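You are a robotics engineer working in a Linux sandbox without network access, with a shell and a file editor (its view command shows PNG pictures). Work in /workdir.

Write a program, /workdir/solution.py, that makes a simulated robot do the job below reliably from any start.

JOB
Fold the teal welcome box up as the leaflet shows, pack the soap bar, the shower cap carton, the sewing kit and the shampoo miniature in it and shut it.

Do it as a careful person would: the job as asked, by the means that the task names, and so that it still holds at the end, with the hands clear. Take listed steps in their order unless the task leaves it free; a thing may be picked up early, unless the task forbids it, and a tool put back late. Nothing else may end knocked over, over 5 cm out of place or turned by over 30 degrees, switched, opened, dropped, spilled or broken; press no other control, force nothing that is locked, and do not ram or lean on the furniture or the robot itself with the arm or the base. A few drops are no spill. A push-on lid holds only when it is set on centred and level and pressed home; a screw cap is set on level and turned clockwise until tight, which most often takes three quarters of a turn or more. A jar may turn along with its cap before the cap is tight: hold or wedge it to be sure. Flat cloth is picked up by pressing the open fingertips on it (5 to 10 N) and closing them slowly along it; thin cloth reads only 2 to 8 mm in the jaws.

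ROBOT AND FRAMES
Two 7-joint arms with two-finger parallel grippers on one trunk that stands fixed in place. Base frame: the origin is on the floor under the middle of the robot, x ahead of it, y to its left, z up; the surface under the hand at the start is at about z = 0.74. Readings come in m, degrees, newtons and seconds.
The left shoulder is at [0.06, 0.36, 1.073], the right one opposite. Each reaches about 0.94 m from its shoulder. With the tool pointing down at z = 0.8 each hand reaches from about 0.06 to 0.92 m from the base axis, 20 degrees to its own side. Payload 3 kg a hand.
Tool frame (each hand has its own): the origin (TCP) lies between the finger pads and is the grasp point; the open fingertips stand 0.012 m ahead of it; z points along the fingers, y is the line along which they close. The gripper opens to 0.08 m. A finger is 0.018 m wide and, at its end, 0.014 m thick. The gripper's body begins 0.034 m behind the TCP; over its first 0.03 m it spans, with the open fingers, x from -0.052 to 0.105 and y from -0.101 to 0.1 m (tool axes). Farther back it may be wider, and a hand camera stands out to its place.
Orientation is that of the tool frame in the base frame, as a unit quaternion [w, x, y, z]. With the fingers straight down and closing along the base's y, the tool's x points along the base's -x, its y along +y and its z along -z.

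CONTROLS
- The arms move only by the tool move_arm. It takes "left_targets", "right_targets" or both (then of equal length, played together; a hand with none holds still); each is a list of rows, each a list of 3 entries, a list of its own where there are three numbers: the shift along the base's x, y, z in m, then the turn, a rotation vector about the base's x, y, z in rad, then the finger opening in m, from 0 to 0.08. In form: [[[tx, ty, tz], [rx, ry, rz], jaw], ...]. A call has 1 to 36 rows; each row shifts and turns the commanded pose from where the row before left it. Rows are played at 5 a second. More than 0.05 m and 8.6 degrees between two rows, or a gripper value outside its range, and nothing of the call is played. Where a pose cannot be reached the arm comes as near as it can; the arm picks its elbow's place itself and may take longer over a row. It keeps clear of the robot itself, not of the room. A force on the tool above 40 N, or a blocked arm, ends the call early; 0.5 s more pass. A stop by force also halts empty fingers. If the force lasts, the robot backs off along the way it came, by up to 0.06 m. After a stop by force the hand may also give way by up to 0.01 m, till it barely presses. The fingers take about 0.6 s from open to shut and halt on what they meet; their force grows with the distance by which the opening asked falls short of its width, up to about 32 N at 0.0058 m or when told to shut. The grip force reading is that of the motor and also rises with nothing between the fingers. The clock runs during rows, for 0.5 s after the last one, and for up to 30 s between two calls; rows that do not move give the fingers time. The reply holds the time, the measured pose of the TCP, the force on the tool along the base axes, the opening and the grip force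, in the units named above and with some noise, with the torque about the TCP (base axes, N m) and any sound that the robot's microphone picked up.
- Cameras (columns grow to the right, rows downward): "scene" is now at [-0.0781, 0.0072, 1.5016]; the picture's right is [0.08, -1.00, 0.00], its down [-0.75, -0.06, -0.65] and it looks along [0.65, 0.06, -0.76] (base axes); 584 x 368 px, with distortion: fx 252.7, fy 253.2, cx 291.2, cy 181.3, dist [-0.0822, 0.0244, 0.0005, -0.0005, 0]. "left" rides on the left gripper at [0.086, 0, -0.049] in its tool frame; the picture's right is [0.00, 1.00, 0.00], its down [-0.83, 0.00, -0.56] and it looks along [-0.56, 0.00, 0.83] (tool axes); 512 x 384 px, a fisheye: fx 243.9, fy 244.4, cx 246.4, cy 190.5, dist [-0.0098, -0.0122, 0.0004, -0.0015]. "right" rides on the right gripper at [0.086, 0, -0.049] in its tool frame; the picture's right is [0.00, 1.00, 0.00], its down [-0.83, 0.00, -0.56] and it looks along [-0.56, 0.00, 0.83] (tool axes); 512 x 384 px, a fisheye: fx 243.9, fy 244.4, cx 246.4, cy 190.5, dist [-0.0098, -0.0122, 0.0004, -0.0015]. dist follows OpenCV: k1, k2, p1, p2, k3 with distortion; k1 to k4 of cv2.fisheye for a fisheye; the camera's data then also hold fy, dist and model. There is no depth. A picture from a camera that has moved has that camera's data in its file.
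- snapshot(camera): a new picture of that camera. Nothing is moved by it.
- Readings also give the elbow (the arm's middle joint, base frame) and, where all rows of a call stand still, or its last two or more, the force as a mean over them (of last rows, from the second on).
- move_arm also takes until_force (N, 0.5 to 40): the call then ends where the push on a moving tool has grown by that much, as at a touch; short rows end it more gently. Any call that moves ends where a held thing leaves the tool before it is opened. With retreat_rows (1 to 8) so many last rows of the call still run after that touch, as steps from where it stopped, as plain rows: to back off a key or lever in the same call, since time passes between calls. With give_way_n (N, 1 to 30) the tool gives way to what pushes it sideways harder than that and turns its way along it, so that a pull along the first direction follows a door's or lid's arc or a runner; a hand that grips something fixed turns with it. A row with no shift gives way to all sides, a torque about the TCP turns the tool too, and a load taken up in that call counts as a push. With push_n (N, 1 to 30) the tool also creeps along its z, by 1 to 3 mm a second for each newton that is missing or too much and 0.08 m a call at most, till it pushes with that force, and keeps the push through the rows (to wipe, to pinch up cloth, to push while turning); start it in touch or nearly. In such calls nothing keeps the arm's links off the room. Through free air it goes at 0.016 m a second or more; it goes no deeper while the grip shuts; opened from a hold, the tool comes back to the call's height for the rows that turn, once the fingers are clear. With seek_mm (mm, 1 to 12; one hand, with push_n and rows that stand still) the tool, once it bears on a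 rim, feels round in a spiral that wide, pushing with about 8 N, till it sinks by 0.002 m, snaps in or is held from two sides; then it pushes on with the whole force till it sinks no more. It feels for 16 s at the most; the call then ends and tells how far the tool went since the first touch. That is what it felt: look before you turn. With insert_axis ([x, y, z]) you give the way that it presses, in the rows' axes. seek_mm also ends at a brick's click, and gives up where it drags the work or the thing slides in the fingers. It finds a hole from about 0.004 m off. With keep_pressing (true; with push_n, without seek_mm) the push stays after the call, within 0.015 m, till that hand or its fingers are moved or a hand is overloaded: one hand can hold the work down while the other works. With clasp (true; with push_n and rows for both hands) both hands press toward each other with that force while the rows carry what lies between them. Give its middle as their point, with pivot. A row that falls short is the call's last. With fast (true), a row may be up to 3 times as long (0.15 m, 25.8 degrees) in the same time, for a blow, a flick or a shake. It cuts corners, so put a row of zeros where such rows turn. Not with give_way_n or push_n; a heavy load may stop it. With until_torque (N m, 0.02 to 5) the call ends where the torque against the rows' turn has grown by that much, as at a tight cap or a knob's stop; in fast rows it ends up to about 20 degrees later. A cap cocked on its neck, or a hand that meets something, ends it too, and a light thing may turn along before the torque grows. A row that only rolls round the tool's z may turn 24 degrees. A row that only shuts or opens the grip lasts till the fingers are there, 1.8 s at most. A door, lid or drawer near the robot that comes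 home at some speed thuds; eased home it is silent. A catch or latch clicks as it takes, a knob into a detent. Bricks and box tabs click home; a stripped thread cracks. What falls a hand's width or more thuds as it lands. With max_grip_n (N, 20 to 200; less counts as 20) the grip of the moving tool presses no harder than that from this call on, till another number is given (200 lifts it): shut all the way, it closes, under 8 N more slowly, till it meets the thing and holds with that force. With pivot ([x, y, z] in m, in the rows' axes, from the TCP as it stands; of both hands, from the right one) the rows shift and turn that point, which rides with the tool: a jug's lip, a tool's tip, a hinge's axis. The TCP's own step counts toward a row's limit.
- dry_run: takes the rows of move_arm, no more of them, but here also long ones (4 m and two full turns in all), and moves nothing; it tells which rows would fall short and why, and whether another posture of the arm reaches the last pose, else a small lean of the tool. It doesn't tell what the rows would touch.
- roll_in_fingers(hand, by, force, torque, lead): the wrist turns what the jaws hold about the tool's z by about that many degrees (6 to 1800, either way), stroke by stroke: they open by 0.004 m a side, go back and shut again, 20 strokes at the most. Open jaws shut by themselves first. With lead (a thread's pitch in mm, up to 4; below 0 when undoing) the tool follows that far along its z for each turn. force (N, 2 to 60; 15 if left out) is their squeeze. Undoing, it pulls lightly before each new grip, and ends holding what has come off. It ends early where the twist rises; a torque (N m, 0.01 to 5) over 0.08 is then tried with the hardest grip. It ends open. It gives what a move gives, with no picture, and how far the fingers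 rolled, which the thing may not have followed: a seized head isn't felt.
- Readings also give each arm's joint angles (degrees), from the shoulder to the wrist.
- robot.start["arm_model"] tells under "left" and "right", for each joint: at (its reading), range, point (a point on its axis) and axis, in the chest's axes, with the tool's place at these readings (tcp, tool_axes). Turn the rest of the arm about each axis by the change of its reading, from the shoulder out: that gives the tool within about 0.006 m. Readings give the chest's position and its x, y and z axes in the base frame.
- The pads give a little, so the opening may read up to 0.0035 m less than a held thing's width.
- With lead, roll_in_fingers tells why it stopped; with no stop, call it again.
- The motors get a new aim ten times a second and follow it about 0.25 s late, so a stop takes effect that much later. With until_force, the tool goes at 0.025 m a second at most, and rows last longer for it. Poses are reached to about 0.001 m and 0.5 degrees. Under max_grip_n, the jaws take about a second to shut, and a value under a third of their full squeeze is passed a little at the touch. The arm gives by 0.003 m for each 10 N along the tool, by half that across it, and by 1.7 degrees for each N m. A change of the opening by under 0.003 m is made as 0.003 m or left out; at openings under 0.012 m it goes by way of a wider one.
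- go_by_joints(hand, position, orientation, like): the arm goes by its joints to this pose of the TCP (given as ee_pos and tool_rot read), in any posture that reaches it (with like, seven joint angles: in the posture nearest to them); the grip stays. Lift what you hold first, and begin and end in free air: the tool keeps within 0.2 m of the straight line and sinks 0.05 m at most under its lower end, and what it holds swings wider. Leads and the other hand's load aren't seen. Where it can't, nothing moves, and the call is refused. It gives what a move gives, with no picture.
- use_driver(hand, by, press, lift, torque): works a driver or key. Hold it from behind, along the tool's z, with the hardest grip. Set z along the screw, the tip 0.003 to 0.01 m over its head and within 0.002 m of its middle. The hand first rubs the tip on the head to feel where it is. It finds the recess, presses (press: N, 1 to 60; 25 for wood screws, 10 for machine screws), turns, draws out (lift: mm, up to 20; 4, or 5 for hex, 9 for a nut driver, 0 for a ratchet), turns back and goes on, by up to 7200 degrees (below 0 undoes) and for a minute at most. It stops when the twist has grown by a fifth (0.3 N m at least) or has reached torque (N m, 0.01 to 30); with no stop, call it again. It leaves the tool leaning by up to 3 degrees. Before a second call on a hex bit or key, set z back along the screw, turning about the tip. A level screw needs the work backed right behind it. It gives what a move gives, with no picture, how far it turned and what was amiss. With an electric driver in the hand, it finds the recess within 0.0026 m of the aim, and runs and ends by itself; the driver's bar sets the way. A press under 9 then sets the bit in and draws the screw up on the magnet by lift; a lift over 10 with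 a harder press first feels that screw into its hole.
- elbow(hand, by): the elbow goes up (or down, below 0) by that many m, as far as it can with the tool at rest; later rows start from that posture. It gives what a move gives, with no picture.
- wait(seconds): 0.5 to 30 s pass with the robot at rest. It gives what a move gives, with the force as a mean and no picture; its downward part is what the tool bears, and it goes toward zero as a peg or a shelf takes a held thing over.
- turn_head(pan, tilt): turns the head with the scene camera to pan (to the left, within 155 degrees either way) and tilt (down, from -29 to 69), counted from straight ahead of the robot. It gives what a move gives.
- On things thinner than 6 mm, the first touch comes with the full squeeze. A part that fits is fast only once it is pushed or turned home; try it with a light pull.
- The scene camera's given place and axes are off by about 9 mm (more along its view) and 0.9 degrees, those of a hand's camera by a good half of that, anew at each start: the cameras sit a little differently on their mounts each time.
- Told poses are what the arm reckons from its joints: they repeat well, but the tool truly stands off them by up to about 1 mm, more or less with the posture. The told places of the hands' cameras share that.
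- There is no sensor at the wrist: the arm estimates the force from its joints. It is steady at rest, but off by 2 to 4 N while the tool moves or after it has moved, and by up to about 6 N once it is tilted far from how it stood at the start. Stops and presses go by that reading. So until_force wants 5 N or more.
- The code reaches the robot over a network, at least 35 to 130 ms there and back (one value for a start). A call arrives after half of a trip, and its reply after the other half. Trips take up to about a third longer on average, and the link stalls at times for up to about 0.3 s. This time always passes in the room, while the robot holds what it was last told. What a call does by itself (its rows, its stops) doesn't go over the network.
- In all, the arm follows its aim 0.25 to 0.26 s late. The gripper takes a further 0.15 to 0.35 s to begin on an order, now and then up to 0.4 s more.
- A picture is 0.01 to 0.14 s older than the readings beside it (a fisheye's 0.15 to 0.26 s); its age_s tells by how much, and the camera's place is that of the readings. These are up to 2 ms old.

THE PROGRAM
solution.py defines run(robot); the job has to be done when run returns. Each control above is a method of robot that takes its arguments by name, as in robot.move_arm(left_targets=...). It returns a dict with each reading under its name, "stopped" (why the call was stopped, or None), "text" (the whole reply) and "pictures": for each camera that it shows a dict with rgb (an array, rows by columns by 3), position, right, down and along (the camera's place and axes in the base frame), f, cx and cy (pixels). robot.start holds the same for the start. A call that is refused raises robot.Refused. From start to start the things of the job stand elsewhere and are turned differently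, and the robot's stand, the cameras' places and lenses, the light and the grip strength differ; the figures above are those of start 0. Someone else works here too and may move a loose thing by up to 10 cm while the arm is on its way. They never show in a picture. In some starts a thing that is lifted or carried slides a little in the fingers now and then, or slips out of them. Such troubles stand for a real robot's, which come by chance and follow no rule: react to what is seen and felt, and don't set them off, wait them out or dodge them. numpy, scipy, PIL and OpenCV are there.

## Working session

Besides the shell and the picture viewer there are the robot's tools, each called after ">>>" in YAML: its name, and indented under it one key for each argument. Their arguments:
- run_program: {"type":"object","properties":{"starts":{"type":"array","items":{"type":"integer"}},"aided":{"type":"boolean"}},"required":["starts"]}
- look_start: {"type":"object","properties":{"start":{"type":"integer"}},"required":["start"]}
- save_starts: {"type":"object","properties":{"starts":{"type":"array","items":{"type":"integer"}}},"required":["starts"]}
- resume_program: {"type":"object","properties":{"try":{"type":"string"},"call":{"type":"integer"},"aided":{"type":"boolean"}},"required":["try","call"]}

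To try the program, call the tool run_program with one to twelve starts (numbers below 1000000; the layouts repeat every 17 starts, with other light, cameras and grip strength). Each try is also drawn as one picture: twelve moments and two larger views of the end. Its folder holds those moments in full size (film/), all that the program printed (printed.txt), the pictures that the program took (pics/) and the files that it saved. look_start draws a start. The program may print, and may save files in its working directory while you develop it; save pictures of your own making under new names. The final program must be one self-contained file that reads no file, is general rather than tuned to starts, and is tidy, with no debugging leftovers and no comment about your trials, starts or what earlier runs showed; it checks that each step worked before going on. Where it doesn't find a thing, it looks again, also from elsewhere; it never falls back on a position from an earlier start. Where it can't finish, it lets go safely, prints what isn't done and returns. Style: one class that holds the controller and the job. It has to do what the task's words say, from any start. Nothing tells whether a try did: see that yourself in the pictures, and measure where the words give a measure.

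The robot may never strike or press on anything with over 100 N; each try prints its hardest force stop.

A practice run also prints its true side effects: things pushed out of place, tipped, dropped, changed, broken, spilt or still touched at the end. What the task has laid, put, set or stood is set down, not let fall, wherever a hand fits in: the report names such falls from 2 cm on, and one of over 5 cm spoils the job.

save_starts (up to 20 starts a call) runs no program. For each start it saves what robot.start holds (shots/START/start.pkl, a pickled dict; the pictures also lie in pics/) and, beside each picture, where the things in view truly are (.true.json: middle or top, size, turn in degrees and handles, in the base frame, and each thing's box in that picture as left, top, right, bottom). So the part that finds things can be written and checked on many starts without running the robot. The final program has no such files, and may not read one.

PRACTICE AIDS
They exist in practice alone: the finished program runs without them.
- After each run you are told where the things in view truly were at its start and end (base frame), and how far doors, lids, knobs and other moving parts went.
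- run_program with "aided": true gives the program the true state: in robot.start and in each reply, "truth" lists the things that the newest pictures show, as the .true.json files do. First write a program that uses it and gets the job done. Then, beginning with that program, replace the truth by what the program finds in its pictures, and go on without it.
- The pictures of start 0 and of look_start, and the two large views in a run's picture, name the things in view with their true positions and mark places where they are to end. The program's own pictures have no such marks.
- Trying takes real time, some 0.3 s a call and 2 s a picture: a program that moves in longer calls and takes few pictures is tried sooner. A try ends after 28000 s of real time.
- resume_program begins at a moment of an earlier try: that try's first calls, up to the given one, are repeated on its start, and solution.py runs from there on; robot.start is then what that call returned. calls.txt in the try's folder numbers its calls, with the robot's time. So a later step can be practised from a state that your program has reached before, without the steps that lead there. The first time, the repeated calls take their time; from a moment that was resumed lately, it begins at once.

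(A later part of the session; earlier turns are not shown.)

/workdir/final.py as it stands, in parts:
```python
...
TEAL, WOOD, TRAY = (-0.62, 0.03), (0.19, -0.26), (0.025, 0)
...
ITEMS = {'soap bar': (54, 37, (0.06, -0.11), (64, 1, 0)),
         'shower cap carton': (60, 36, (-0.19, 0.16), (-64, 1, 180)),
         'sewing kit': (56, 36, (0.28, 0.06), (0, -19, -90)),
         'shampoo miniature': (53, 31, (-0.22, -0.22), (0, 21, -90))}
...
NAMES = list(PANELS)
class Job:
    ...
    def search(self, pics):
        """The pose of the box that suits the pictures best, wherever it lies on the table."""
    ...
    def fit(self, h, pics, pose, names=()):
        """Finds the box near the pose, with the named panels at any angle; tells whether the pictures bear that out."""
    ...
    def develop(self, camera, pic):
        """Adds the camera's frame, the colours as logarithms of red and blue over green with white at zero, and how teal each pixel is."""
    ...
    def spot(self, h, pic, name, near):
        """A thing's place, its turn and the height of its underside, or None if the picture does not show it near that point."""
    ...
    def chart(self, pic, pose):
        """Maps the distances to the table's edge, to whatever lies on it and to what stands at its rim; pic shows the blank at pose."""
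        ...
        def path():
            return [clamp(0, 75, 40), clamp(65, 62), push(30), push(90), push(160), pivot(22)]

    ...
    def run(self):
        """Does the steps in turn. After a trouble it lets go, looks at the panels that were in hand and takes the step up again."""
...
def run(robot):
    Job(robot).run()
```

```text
truly, at the start (base frame, m): teal welcome box middle [0.417, -0.181, 0.741], turned 89.0 degrees; soap bar middle [0.442, 0.247, 0.752], turned 32.0 degrees; teal welcome box inside top [0.416, -0.181, 0.743], turned 89.0 degrees; shower cap carton middle [0.525, 0.292, 0.752], turned 23.0 degrees; sewing kit middle [0.483, 0.173, 0.752], turned 25.0 degrees; shampoo miniature middle [0.564, 0.217, 0.752], turned 34.0 degrees; teal welcome box inner wall middle [0.545, -0.184, 0.741], turned to 0.0 degrees (shut 90.0, open 0.0); teal welcome box wall top middle [0.521, -0.183, 0.741], turned to 0.0 degrees (shut 90.0, open 0.0); box leaflet middle [0.847, -0.099, 0.873], turned -100.0 degrees; amenity tray middle [0.504, 0.232, 0.745], turned 28.0 degrees; teal welcome box front wall middle [0.497, -0.183, 0.741], turned to 0.0 degrees (shut 90.0, open 0.0); teal welcome box right front ear middle [0.501, -0.066, 0.741], turned to 0.0 degrees (shut 90.0, open 0.0); teal welcome box left front ear middle [0.497, -0.3, 0.741], turned to 0.0 degrees (shut 90.0, open 0.0); teal welcome box right side middle [0.42, -0.064, 0.741], turned to -0.0 degrees (shut 90.0, open 0.0); teal welcome box left side middle [0.415, -0.298, 0.741], turned to -0.0 degrees (shut 90.0, open 0.0); teal welcome box back wall middle [0.338, -0.18, 0.741], turned to 0.0 degrees (shut 90.0, open 0.0)
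truly, at the end (base frame, m): teal welcome box middle [0.496, -0.164, 0.741], turned -159.0 degrees; teal welcome box inside top [0.497, -0.166, 0.743], turned -159.0 degrees; teal welcome box back wall middle [0.517, -0.221, 0.762], turned to 86.9 degrees (shut 90.0, open 0.0); amenity tray middle [0.504, 0.232, 0.745], turned 28.0 degrees; teal welcome box right lid wing middle [0.413, -0.201, 0.768], turned to 96.0 degrees (shut 90.0, open 0.0); teal welcome box right side middle [0.406, -0.198, 0.762], turned to 89.9 degrees (shut 90.0, open 0.0); teal welcome box lid middle [0.499, -0.171, 0.783], turned to 93.0 degrees (shut 90.0, open 0.0); plant bay light switch middle [0.81, -0.655, 1.084], turned to 18.0 degrees (shut 0.0, open 18.0); teal welcome box wall top middle [0.476, -0.112, 0.783], turned to 88.5 degrees (shut 90.0, open 0.0); teal welcome box lid flap middle [0.479, -0.12, 0.766], turned to 86.2 degrees (shut 90.0, open 0.0); teal welcome box left lid wing middle [0.583, -0.137, 0.768], turned to 95.0 degrees (shut 90.0, open 0.0)
truly, parts that move: teal welcome box inner wall turns from 90 (shut) to 0 (open) degrees: 0 at the start, -1.2 to 109.2 on the way, 90.5 at the end; teal welcome box wall top turns from 90 (shut) to 0 (open) degrees: 0 at the start, -0.2 to 98.1 on the way, 88.5 at the end; teal welcome box front wall turns from 90 (shut) to 0 (open) degrees: 0 at the start, 0 to 90.7 on the way, 89.2 at the end; teal welcome box right front ear turns from 90 (shut) to 0 (open) degrees: 0 at the start, -61.9 to 144.1 on the way, 89.5 at the end; teal welcome box left front ear turns from 90 (shut) to 0 (open) degrees: 0 at the start, -52.2 to 147.4 on the way, 89.5 at the end; teal welcome box right side turns from 90 (shut) to 0 (open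) degrees: -0 at the start, -0 to 155.3 on the way, 89.9 at the end; teal welcome box left side turns from 90 (shut) to 0 (open) degrees: -0 at the start, -0 to 152.4 on the way, 90.3 at the end; teal welcome box back wall turns from 90 (shut) to 0 (open) degrees: 0 at the start, -0.3 to 90.6 on the way, 86.9 at the end
The right side: the right hand was stopped.
The right side: the right hand was stopped.
The right side: the right hand was stopped.
The left side: the edge slipped off the pad.
The left side: the edge slipped off the pad.
The left side: the edge slipped off the pad.
The left side: the edge slipped off the pad.
The left lid wing: the edge slipped off the pad.
The right lid wing: the right hand was stopped.
The lid flap: the edge slipped off the pad.
The box is folded, packed and shut.

start 106: the program ran to its end; ended at 1734 s after 915 calls; force stops 2, the hardest at 40 N; side effects: none; picture: runs/085_start106/film.png
truly, at the start (base frame, m): teal welcome box middle [0.496, -0.241, 0.741], turned -175.0 degrees; soap bar middle [0.632, 0.102, 0.752], turned 163.0 degrees; teal welcome box inside top [0.496, -0.242, 0.743], turned -175.0 degrees; shower cap carton middle [0.544, 0.136, 0.752], turned 154.0 degrees; sewing kit middle [0.662, 0.181, 0.752], turned 156.0 degrees; shampoo miniature middle [0.576, 0.214, 0.752], turned 165.0 degrees; teal welcome box front wall middle [0.488, -0.161, 0.741], turned to -0.0 degrees (shut 90.0, open 0.0); teal welcome box wall top middle [0.486, -0.137, 0.741], turned to 0.0 degrees (shut 90.0, open 0.0); amenity tray middle [0.604, 0.158, 0.745], turned 159.0 degrees; teal welcome box inner wall middle [0.484, -0.114, 0.741], turned to 0.0 degrees (shut 90.0, open 0.0); teal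 welcome box left front ear middle [0.604, -0.149, 0.741], turned to -0.0 degrees (shut 90.0, open 0.0); teal welcome box left side middle [0.612, -0.23, 0.741], turned to 0.0 degrees (shut 90.0, open 0.0); teal welcome box right front ear middle [0.371, -0.171, 0.741], turned to -0.0 degrees (shut 90.0, open 0.0); teal welcome box back wall middle [0.503, -0.32, 0.741], turned to -0.0 degrees (shut 90.0, open 0.0); teal welcome box right side middle [0.379, -0.252, 0.741], turned to -0.0 degrees (shut 90.0, open 0.0); teal welcome box left back ear middle [0.619, -0.309, 0.741], turned to 0.0 degrees (shut 90.0, open 0.0)
truly, at the end (base frame, m): teal welcome box middle [0.542, -0.192, 0.741], turned -160.0 degrees; teal welcome box inside top [0.543, -0.194, 0.743], turned -160.0 degrees; teal welcome box back wall middle [0.563, -0.249, 0.762], turned to 86.9 degrees (shut 90.0, open 0.0); teal welcome box right side middle [0.451, -0.225, 0.762], turned to 90.3 degrees (shut 90.0, open 0.0); teal welcome box lid middle [0.545, -0.199, 0.782], turned to 93.1 degrees (shut 90.0, open 0.0); teal welcome box wall top middle [0.523, -0.14, 0.782], turned to 92.0 degrees (shut 90.0, open 0.0); teal welcome box lid flap middle [0.526, -0.147, 0.766], turned to 86.1 degrees (shut 90.0, open 0.0); teal welcome box inner wall middle [0.524, -0.143, 0.762], turned to 87.0 degrees (shut 90.0, open 0.0); teal welcome box front wall middle [0.522, -0.137, 0.762], turned to 89.3 degrees (shut 90.0, open 0.0); teal welcome box left lid wing middle [0.629, -0.166, 0.768], turned to 94.2 degrees (shut 90.0, open 0.0)
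truly, parts that move: teal welcome box front wall turns from 90 (shut) to 0 (open) degrees: -0 at the start, -0 to 91 on the way, 89.3 at the end; teal welcome box wall top turns from 90 (shut) to 0 (open) degrees: 0 at the start, -0.2 to 98.6 on the way, 92 at the end; teal welcome box inner wall turns from 90 (shut) to 0 (open) degrees: 0 at the start, 0 to 109.9 on the way, 87 at the end; teal welcome box left front ear turns from 90 (shut) to 0 (open) degrees: -0 at the start, -56.8 to 146.2 on the way, 89.5 at the end; teal welcome box left side turns from 90 (shut) to 0 (open) degrees: 0 at the start, 0 to 153.8 on the way, 90.5 at the end; teal welcome box right front ear turns from 90 (shut) to 0 (open) degrees: -0 at the start, -63.8 to 146.7 on the way, 89.5 at the end; teal welcome box back wall turns from 90 (shut) to 0 (open) degrees: -0 at the start, -0.3 to 90.6 on the way, 86.9 at the end; teal welcome box right side turns from 90 (shut) to 0 (open) degrees: -0 at the start, -0 to 155.9 on the way, 90.3 at the end
The left side: the edge slipped off the pad.
The left side: the right hand was stopped.
The right side: the edge slipped off the pad.
The right side: the right hand was stopped.
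The right side: the right hand was stopped.
The left lid wing: the edge slipped off the pad.
The lid flap: the edge slipped off the pad.
The box is folded, packed and shut.

start 107: the program ran to its end; ended at 1663 s after 905 calls; force stops 0; side effects: none; picture: runs/085_start107/film.png
truly, at the start (base frame, m): teal welcome box middle [0.605, -0.351, 0.741], turned -9.0 degrees; soap bar middle [0.594, 0.169, 0.752], turned -49.0 degrees; teal welcome box inside top [0.605, -0.35, 0.743], turned -9.0 degrees; shower cap carton middle [0.651, 0.094, 0.752], turned -58.0 degrees; sewing kit middle [0.527, 0.118, 0.752], turned -56.0 degrees; shampoo miniature middle [0.582, 0.044, 0.752], turned -47.0 degrees; amenity tray middle [0.589, 0.106, 0.745], turned -53.0 degrees; teal welcome box back wall middle [0.618, -0.272, 0.741], turned to -0.0 degrees (shut 90.0, open 0.0); teal welcome box front wall middle [0.592, -0.43, 0.741], turned to -0.0 degrees (shut 90.0, open 0.0); teal welcome box right side middle [0.721, -0.37, 0.741], turned to 0.0 degrees (shut 90.0, open 0.0); teal welcome box wall top middle [0.588, -0.453, 0.741], turned to 0.0 degrees (shut 90.0, open 0.0); teal welcome box left side middle [0.489, -0.332, 0.741], turned to 0.0 degrees (shut 90.0, open 0.0); teal welcome box right back ear middle [0.733, -0.292, 0.741], turned to 0.0 degrees (shut 90.0, open 0.0); teal welcome box left back ear middle [0.503, -0.254, 0.741], turned to 0.0 degrees (shut 90.0, open 0.0); teal welcome box inner wall middle [0.584, -0.477, 0.741], turned to 0.0 degrees (shut 90.0, open 0.0); teal welcome box lid middle [0.63, -0.199, 0.741], turned to -0.0 degrees (shut 90.0, open 0.0)
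truly, at the end (base frame, m): teal welcome box middle [0.533, -0.179, 0.741], turned -160.0 degrees; teal welcome box inside top [0.534, -0.181, 0.743], turned -160.0 degrees; teal welcome box right lid wing middle [0.449, -0.213, 0.773], turned to 95.1 degrees (shut 90.0, open 0.0); teal welcome box back wall middle [0.553, -0.236, 0.762], turned to 86.4 degrees (shut 90.0, open 0.0); teal welcome box right side middle [0.442, -0.212, 0.762], turned to 90.6 degrees (shut 90.0, open 0.0); teal welcome box lid middle [0.536, -0.186, 0.788], turned to 88.1 degrees (shut 90.0, open 0.0); teal welcome box lid flap middle [0.517, -0.134, 0.777], turned to 89.6 degrees (shut 90.0, open 0.0); teal welcome box wall top middle [0.514, -0.126, 0.782], turned to 92.8 degrees (shut 90.0, open 0.0); teal welcome box left lid wing middle [0.619, -0.152, 0.773], turned to 96.0 degrees (shut 90.0, open 0.0); teal welcome box front wall middle [0.513, -0.123, 0.762], turned to 89.3 degrees (shut 90.0, open 0.0)
truly, parts that move: teal welcome box back wall turns from 90 (shut) to 0 (open) degrees: -0 at the start, -0.1 to 90.6 on the way, 86.4 at the end; teal welcome box front wall turns from 90 (shut) to 0 (open) degrees: -0 at the start, -0.1 to 90.7 on the way, 89.3 at the end; teal welcome box right side turns from 90 (shut) to 0 (open) degrees: 0 at the start, 0 to 153.7 on the way, 90.6 at the end; teal welcome box wall top turns from 90 (shut) to 0 (open) degrees: 0 at the start, -0.2 to 98.8 on the way, 92.8 at the end; teal welcome box left side turns from 90 (shut) to 0 (open) degrees: 0 at the start, 0 to 153.9 on the way, 90.4 at the end; teal welcome box right back ear turns from 90 (shut) to 0 (open) degrees: 0 at the start, -56.4 to 145.1 on the way, 89.3 at the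 end; teal welcome box left back ear turns from 90 (shut) to 0 (open) degrees: 0 at the start, -57.2 to 143.6 on the way, 89.3 at the end; teal welcome box inner wall turns from 90 (shut) to 0 (open) degrees: 0 at the start, -1.3 to 105.9 on the way, 86.2 at the end
The right side: the edge slipped off the pad.
The lid flap: the edge slipped off the pad.
The lid flap: the edge slipped off the pad.
The box is folded, packed and shut.

start 108: the program ran to its end; ended at 1737 s after 945 calls; force stops 1, the hardest at 40 N; side effects: none; picture: runs/085_start108/film.png
truly, at the start (base frame, m): teal welcome box middle [0.572, -0.337, 0.741], turned -147.0 degrees; soap bar middle [0.609, 0.033, 0.752], turned -156.0 degrees; teal welcome box inside top [0.573, -0.338, 0.743], turned -147.0 degrees; shower cap carton middle [0.521, 0.0, 0.752], turned -165.0 degrees; sewing kit middle [0.58, 0.111, 0.752], turned -163.0 degrees; shampoo miniature middle [0.493, 0.08, 0.752], turned -154.0 degrees; teal welcome box right front ear middle [0.43, -0.331, 0.741], turned to -0.0 degrees (shut 90.0, open 0.0); teal welcome box right side middle [0.473, -0.4, 0.741], turned to 0.0 degrees (shut 90.0, open 0.0); teal welcome box front wall middle [0.529, -0.27, 0.741], turned to -0.0 degrees (shut 90.0, open 0.0); teal welcome box wall top middle [0.516, -0.249, 0.741], turned to 0.0 degrees (shut 90.0, open 0.0); teal welcome box inner wall middle [0.504, -0.23, 0.741], turned to 0.0 degrees (shut 90.0, open 0.0); teal welcome box right back ear middle [0.516, -0.466, 0.741], turned to 0.0 degrees (shut 90.0, open 0.0); amenity tray middle [0.551, 0.056, 0.745], turned -160.0 degrees; teal welcome box back wall middle [0.615, -0.404, 0.741],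 turned to -0.0 degrees (shut 90.0, open 0.0); teal welcome box right lid wing middle [0.566, -0.526, 0.741], turned to 0.0 degrees (shut 90.0, open 0.0); teal welcome box left front ear middle [0.627, -0.205, 0.741], turned to -0.0 degrees (shut 90.0, open 0.0)
truly, at the end (base frame, m): teal welcome box middle [0.519, -0.221, 0.741], turned -160.0 degrees; teal welcome box inside top [0.52, -0.222, 0.743], turned -160.0 degrees; teal welcome box back wall middle [0.54, -0.277, 0.762], turned to 86.9 degrees (shut 90.0, open 0.0); teal welcome box right side middle [0.429, -0.253, 0.762], turned to 90.7 degrees (shut 90.0, open 0.0); teal welcome box lid middle [0.522, -0.227, 0.783], turned to 93.0 degrees (shut 90.0, open 0.0); teal welcome box wall top middle [0.5, -0.168, 0.783], turned to 88.7 degrees (shut 90.0, open 0.0); teal welcome box lid flap middle [0.503, -0.176, 0.766], turned to 86.3 degrees (shut 90.0, open 0.0); teal welcome box inner wall middle [0.501, -0.172, 0.763], turned to 90.3 degrees (shut 90.0, open 0.0); teal welcome box front wall middle [0.499, -0.165, 0.762], turned to 89.3 degrees (shut 90.0, open 0.0); teal welcome box left lid wing middle [0.606, -0.194, 0.768], turned to 95.9 degrees (shut 90.0, open 0.0); teal welcome box left side middle [0.61, -0.188, 0.762], turned to 90.3 degrees (shut 90.0, open 0.0)
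truly, parts that move: teal welcome box right front ear turns from 90 (shut) to 0 (open) degrees: -0 at the start, -60.8 to 145.2 on the way, 89.5 at the end; teal welcome box right side turns from 90 (shut) to 0 (open) degrees: 0 at the start, 0 to 154.9 on the way, 90.7 at the end; teal welcome box front wall turns from 90 (shut) to 0 (open) degrees: -0 at the start, -0.3 to 90.7 on the way, 89.3 at the end; teal welcome box wall top turns from 90 (shut) to 0 (open) degrees: 0 at the start, -0.2 to 98.3 on the way, 88.7 at the end; teal welcome box inner wall turns from 90 (shut) to 0 (open) degrees: 0 at the start, -1.7 to 109.5 on the way, 90.3 at the end; teal welcome box right back ear turns from 90 (shut) to 0 (open) degrees: 0 at the start, -60.7 to 146.6 on the way, 89.3 at the end; teal welcome box back wall turns from 90 (shut) to 0 (open) degrees: -0 at the start, -0.2 to 90.6 on the way, 86.9 at the end; teal welcome box right lid wing turns from 90 (shut) to 0 (open) degrees: 0 at the start, 0 to 163.3 on the way, 95 at the end
The left side: the edge slipped off the pad.
The right side: the right hand was stopped.
The front wall: the edge slipped off the pad.
The left lid wing: the edge slipped off the pad.
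The right lid wing: the edge slipped off the pad.
The lid flap: the edge slipped off the pad.
The box is folded, packed and shut.
```

```bash
cd /workdir; cp final.py sol_v4.py; ls runs/085_start97/pics | grep png | tail -24 | xargs; ls runs/085_start100/pics | grep png | tail -6 | xargs; cat tile.py; tail -42 runs/085_start97/calls.txt | awk '{printf "%s %s %s; ", $1,$2,substr($4,1,4)}'
```

```text
767_left.png 778_left.png 781_left.png 786_left.png 802_left.png 812_left.png 815_left.png 820_left.png 837_left.png 847_left.png 850_left.png 855_left.png 871_left.png 886_left.png 889_left.png 892_left.png 930_left.png 933_left.png 972_left.png 975_left.png 988_right.png 991_right.png 996_left.png 999_left.png
967_left.png 971_left.png 976_left.png 980_left.png 985_left.png 989_left.png
import sys,cv2,numpy as np
# tile.py out cols scale x0,y0,x1,y1 files...
out,cols,sc,box=sys.argv[1],int(sys.argv[2]),float(sys.argv[3]),sys.argv[4]
ims=[]
for f in sys.argv[5:]:
    im=cv2.imread(f)
    if box!='-': x0,y0,x1,y1=map(int,box.split(',')); im=im[y0:y1,x0:x1]
    im=cv2.resize(im,None,fx=sc,fy=sc,interpolation=cv2.INTER_CUBIC); cv2.putText(im,f.split('/')[-1][:-4],(3,14),0,0.45,(0,255,255),1); ims.append(im)
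H=max(i.shape[0] for i in ims);W=max(i.shape[1] for i in ims)
ims=[cv2.copyMakeBorder(i,0,H-i.shape[0],0,W-i.shape[1],0) for i in ims]
while len(ims)%cols: ims.append(ims[0]*0)
cv2.imwrite(out,np.vstack([np.hstack(ims[i:i+cols]) for i in range(0,len(ims),cols)]))
1015 1857.7 snap; 1016 1858.5 move; 1017 1861.9 go_b; 1018 1862.0 snap; 1019 1868.9 move; 1020 1872.6 go_b; 1021 1874.0 move; 1022 1875.4 move; 1023 1877.4 move; 1024 1878.6 move; 1025 1879.6 move; 1026 1880.6 move; 1027 1881.8 move; 1028 1882.5 move; 1029 1883.7 move; 1030 1884.5 move; 1031 1887.9 go_b; 1032 1889.2 move; 1033 1890.0 move; 1034 1891.2 go_b; 1035 1892.0 move; 1036 1894.8 go_b; 1037 1894.9 snap; 1038 1895.7 move; 1039 1898.6 go_b; 1040 1898.7 snap; 1041 1905.6 move; 1042 1909.4 go_b; 1043 1910.6 move; 1044 1912.0 move; 1045 1914.0 move; 1046 1915.2 move; 1047 1916.3 move; 1048 1917.3 move; 1049 1918.5 move; 1050 1919.3 move; 1051 1920.5 move; 1052 1921.3 move; 1053 1924.7 go_b; 1054 1925.9 move; 1055 1926.7 move; 1056 1927.8 go_b; 
```

```bash
cd /workdir; cat runs/085_start97/pics/999_left.json; echo; cat > rep.py <<'E'
"""Loads the pictures of an unlogged run."""
import glob,json,os,cv2,numpy as np,pickle
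from vtest import *
def listing(d,cam): return sorted((int(os.path.basename(f).split('_')[0]),f) for f in glob.glob('runs/%s/pics/*_%s.png'%(d,cam)))
def load(j,cam,f):
    p=json.load(open(f[:-4]+'.json')); p=p.get('camera',p); p['rgb']=cv2.imread(f)[:,:,::-1].copy(); return j.develop(cam,p)
E
python3 - <<'E'
from rep import *
for d in ('085_start97','085_start99','085_start101','085_start107','085_start100'): print(d,[n for n,f in listing(d,'left')][:6],[n for n,f in listing(d,'left')][-14:])
E
R=runs; python3 tile.py /tmp/a.png 4 0.8 - $(python3 -c "
from rep import *
L=listing('085_start97','left'); M=listing('085_start99','left'); N=listing('085_start107','left'); P=listing('085_start100','left')
print(*[f for n,f in L[-14:-12]+L[-2:]+M[-10:-6]+N[-6:-2]+P[-4:]])")
```

```text
{"position": [0.6651, -0.2098, 0.9503], "right": [0.3382, -0.9411, 0.0008], "down": [-0.7771, -0.2789, 0.5643], "along": [-0.5307, -0.1914, -0.8256], "f": 243.9, "cx": 246.4, "cy": 190.5, "fy": 244.4, "dist": [-0.0098, -0.0122, 0.0004, -0.0015], "model": "fisheye", "age_s": 0.197}
085_start97 [0, 297, 300, 303, 372, 375] [930, 933, 972, 975, 996, 999, 1019, 1022, 1041, 1044, 1082, 1085, 1104, 1107]
085_start99 [0, 148, 152, 155, 182, 185] [797, 800, 838, 841, 879, 882, 905, 908, 940, 943, 974, 977, 1011, 1014]
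085_start101 [0, 23, 26, 33, 66, 70] [751, 761, 764, 769, 786, 796, 799, 802, 840, 843, 881, 884, 896, 899]
085_start107 [0, 131, 134, 137, 166, 170] [812, 823, 826, 831, 847, 862, 865, 868, 906, 909, 947, 950, 963, 966]
085_start100 [0, 181, 184, 188, 208, 211] [1173, 1177, 1183, 1187, 1192, 1196, 1201, 1205, 1210, 1214, 1219, 1223, 1228, 1232]
```

View /tmp/a.png

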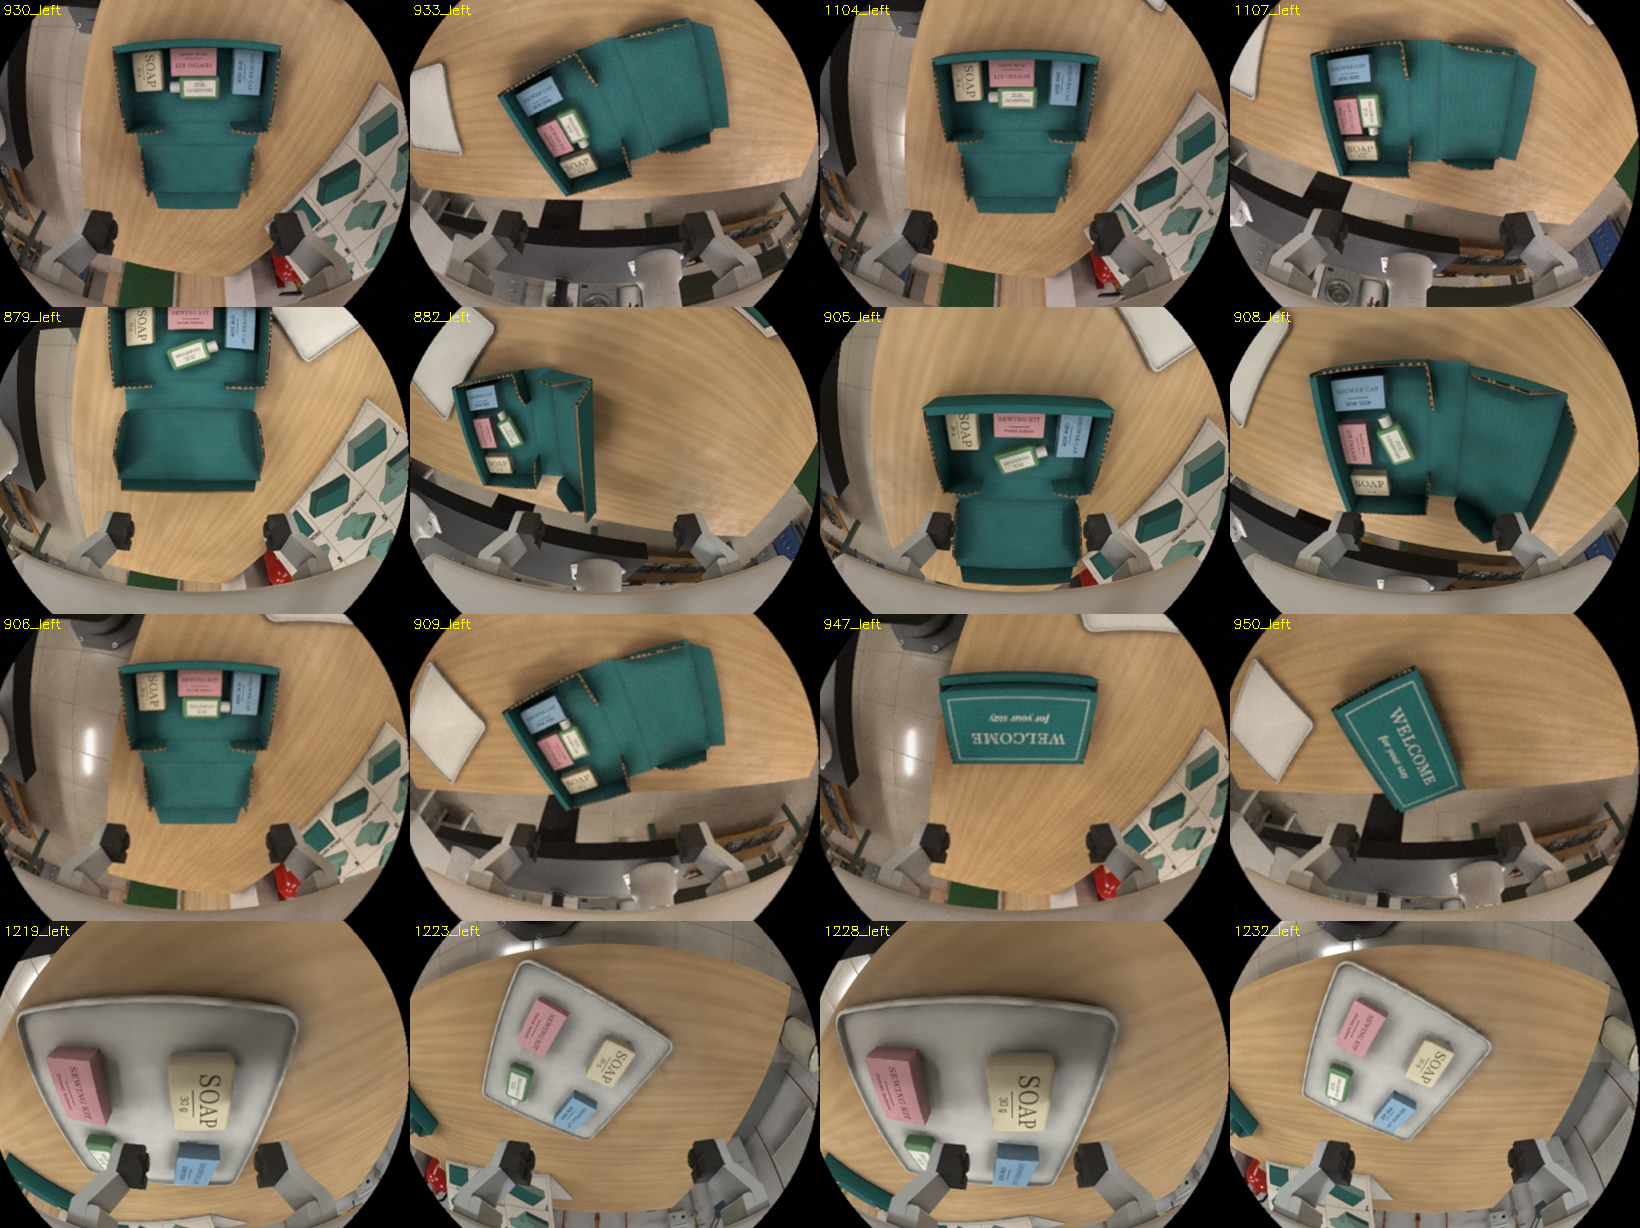

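```bash
cd /workdir; cat >> rep.py <<'E'
def ready(d):
    """A job with the maps and the left camera's mount of that run."""
    j=V(R); j.dbg={}; pic=load(j,'scene',listing(d,'scene')[-1][1]); j.box=pose=j.search([pic]); j.chart(pic,pose)
    return j
def calib(j,d,k=1,**angles):
    pics=[load(j,'left',f) for n,f in listing(d,'left')[k:k+3]]; pics=[load(j,'left',f) for n,f in listing(d,'left')[k:k+3]]
    j.angle.update({n:angles.get('sides',90) for n in NAMES if n.endswith('side')})
    return j.fit('left',pics,j.search(pics),['left side','right side'])
E
python3 - <<'E'
from rep import *
d='085_start100'; j=ready(d); print(calib(j,d),j.mount,j.white)
for n,f in listing(d,'left')[-4:-2]:
    pic=load(j,'left',f); print(n,j.spot('left',pic,'soap bar',np.array([447,300])))
    colour=cv2.blur(pic['colour'],(3,3)); own=ITEMS['soap bar'][2]
    nearest=np.min([np.linalg.norm(colour-o,axis=2) for o in (TEAL,WOOD,TRAY,*(i[2] for i in ITEMS.values()))],0)
    mask=(np.linalg.norm(colour-own,axis=2)<=np.minimum(nearest,.22))&(pic['rgb'].max(2)>45)
    im=pic['rgb'][:,:,::-1].copy(); im[mask]=im[mask]//2+np.uint8([120,0,120]); cv2.imwrite('/tmp/m%d.png'%n,im)
    if n==1219: print([colour[y,x].round(2).tolist() for x,y in((255,225),(250,175),(180,150),(250,145),(330,160),(180,240),(300,230))])
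d='085_start97'; j=ready(d); print(calib(j,d),j.mount)
j.angle.update({n:90 for n in NAMES[1:]}); j.angle.update({'back wall':0,'lid':0,'lid flap':56,'left lid wing':97,'right lid wing':97,'left back ear':85,'right back ear':85})
pics=[load(j,'left',f) for n,f in listing(d,'left')[-2:]]; print(j.fit('left',pics,j.search(pics),['back wall','lid']),j.box)
E
python3 tile.py /tmp/a.png 2 1 - /tmp/m1219.png /tmp/m1223.png; grep -h "BW=.*LID=" runs/08[34]*/log.txt | grep "/93" | sed -E 's/.*BW=([0-9]+).*LID=([0-9]+).*/\1 \2/' | awk '{print $1+$2}' | sort -n | xargs
```

```text
True {'left': array([-1.7,  0. , 11.8, -0.3,  0.1,  0.1])} {'scene': (array([-0., -0.], dtype=float32), np.int64(8619)), 'left': (array([-0., -0.], dtype=float32), np.int64(63440))}
1219 [429.4 315.  134.   19.2]
[[0.10000000149011612, -0.1899999976158142], [0.09000000357627869, -0.18000000715255737], [0.03999999910593033, -0.029999999329447746], [0.03999999910593033, -0.05000000074505806], [0.05000000074505806, -0.07000000029802322], [0.029999999329447746, -0.0], [0.019999999552965164, -0.009999999776482582]]
1223 [446.8 300.1 152.5   3.5]
True {'left': array([ 2.3,  3.3,  9.7, -0.3, -0. , -0.2])}
True [ 534.1 -166.8  199.4]
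7 8 181 181 181 181 181 181 181 181 181 181 181 181 181 182 182 182 182 182 182 182 182 187
```

View /tmp/a.png

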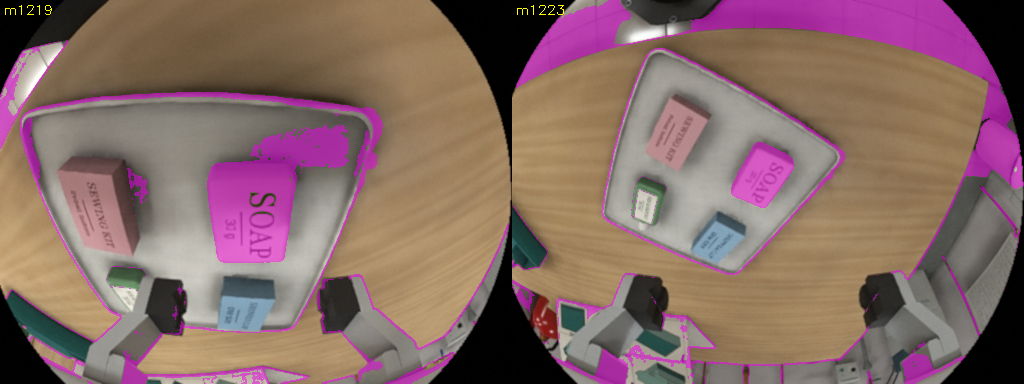

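```bash
cd /workdir && ls && wc -l final.py dev.py && cat use.sh && cat /tmp/ed.py
```

```text
__pycache__
cal0.py
data.py
dev.py
dev_v1.py
exp.py
exp_all.py
exp_lid1.py
exp_lid2.py
exp_lid3.py
fake.py
final.py
geo.py
lay.py
lib.py
log.txt
mk.py
old_solution.py
pics
place.py
rep.py
runs
shots
sol_v1.py
sol_v2.py
sol_v3.py
sol_v4.py
solution.py
start0
summ.sh
tile.py
use.sh
vtest.py
vtest_v1.py
 1220 final.py
  117 dev.py
 1337 total
#!/bin/bash
# use.sh dev|final : makes solution.py from final.py
cd /workdir
if [ "$1" = dev ]; then sed '$d' final.py > solution.py; printf "    import sys\n    sys.path.insert(0, '/workdir')\n    import dev\n    dev.main(Job, robot)\n" >> solution.py; else cp final.py solution.py; fi
s=open('/workdir/final.py').read()
def rep(a,b):
    global s
    assert s.count(a)==1,(s.count(a),a)
    s=s.replace(a,b)
def between(a,b,new):
    global s
    i=s.index(a); k=s.index(b,i); s=s[:i]+new+s[k:]
def save(): open('/workdir/final.py','w').write(s)
```

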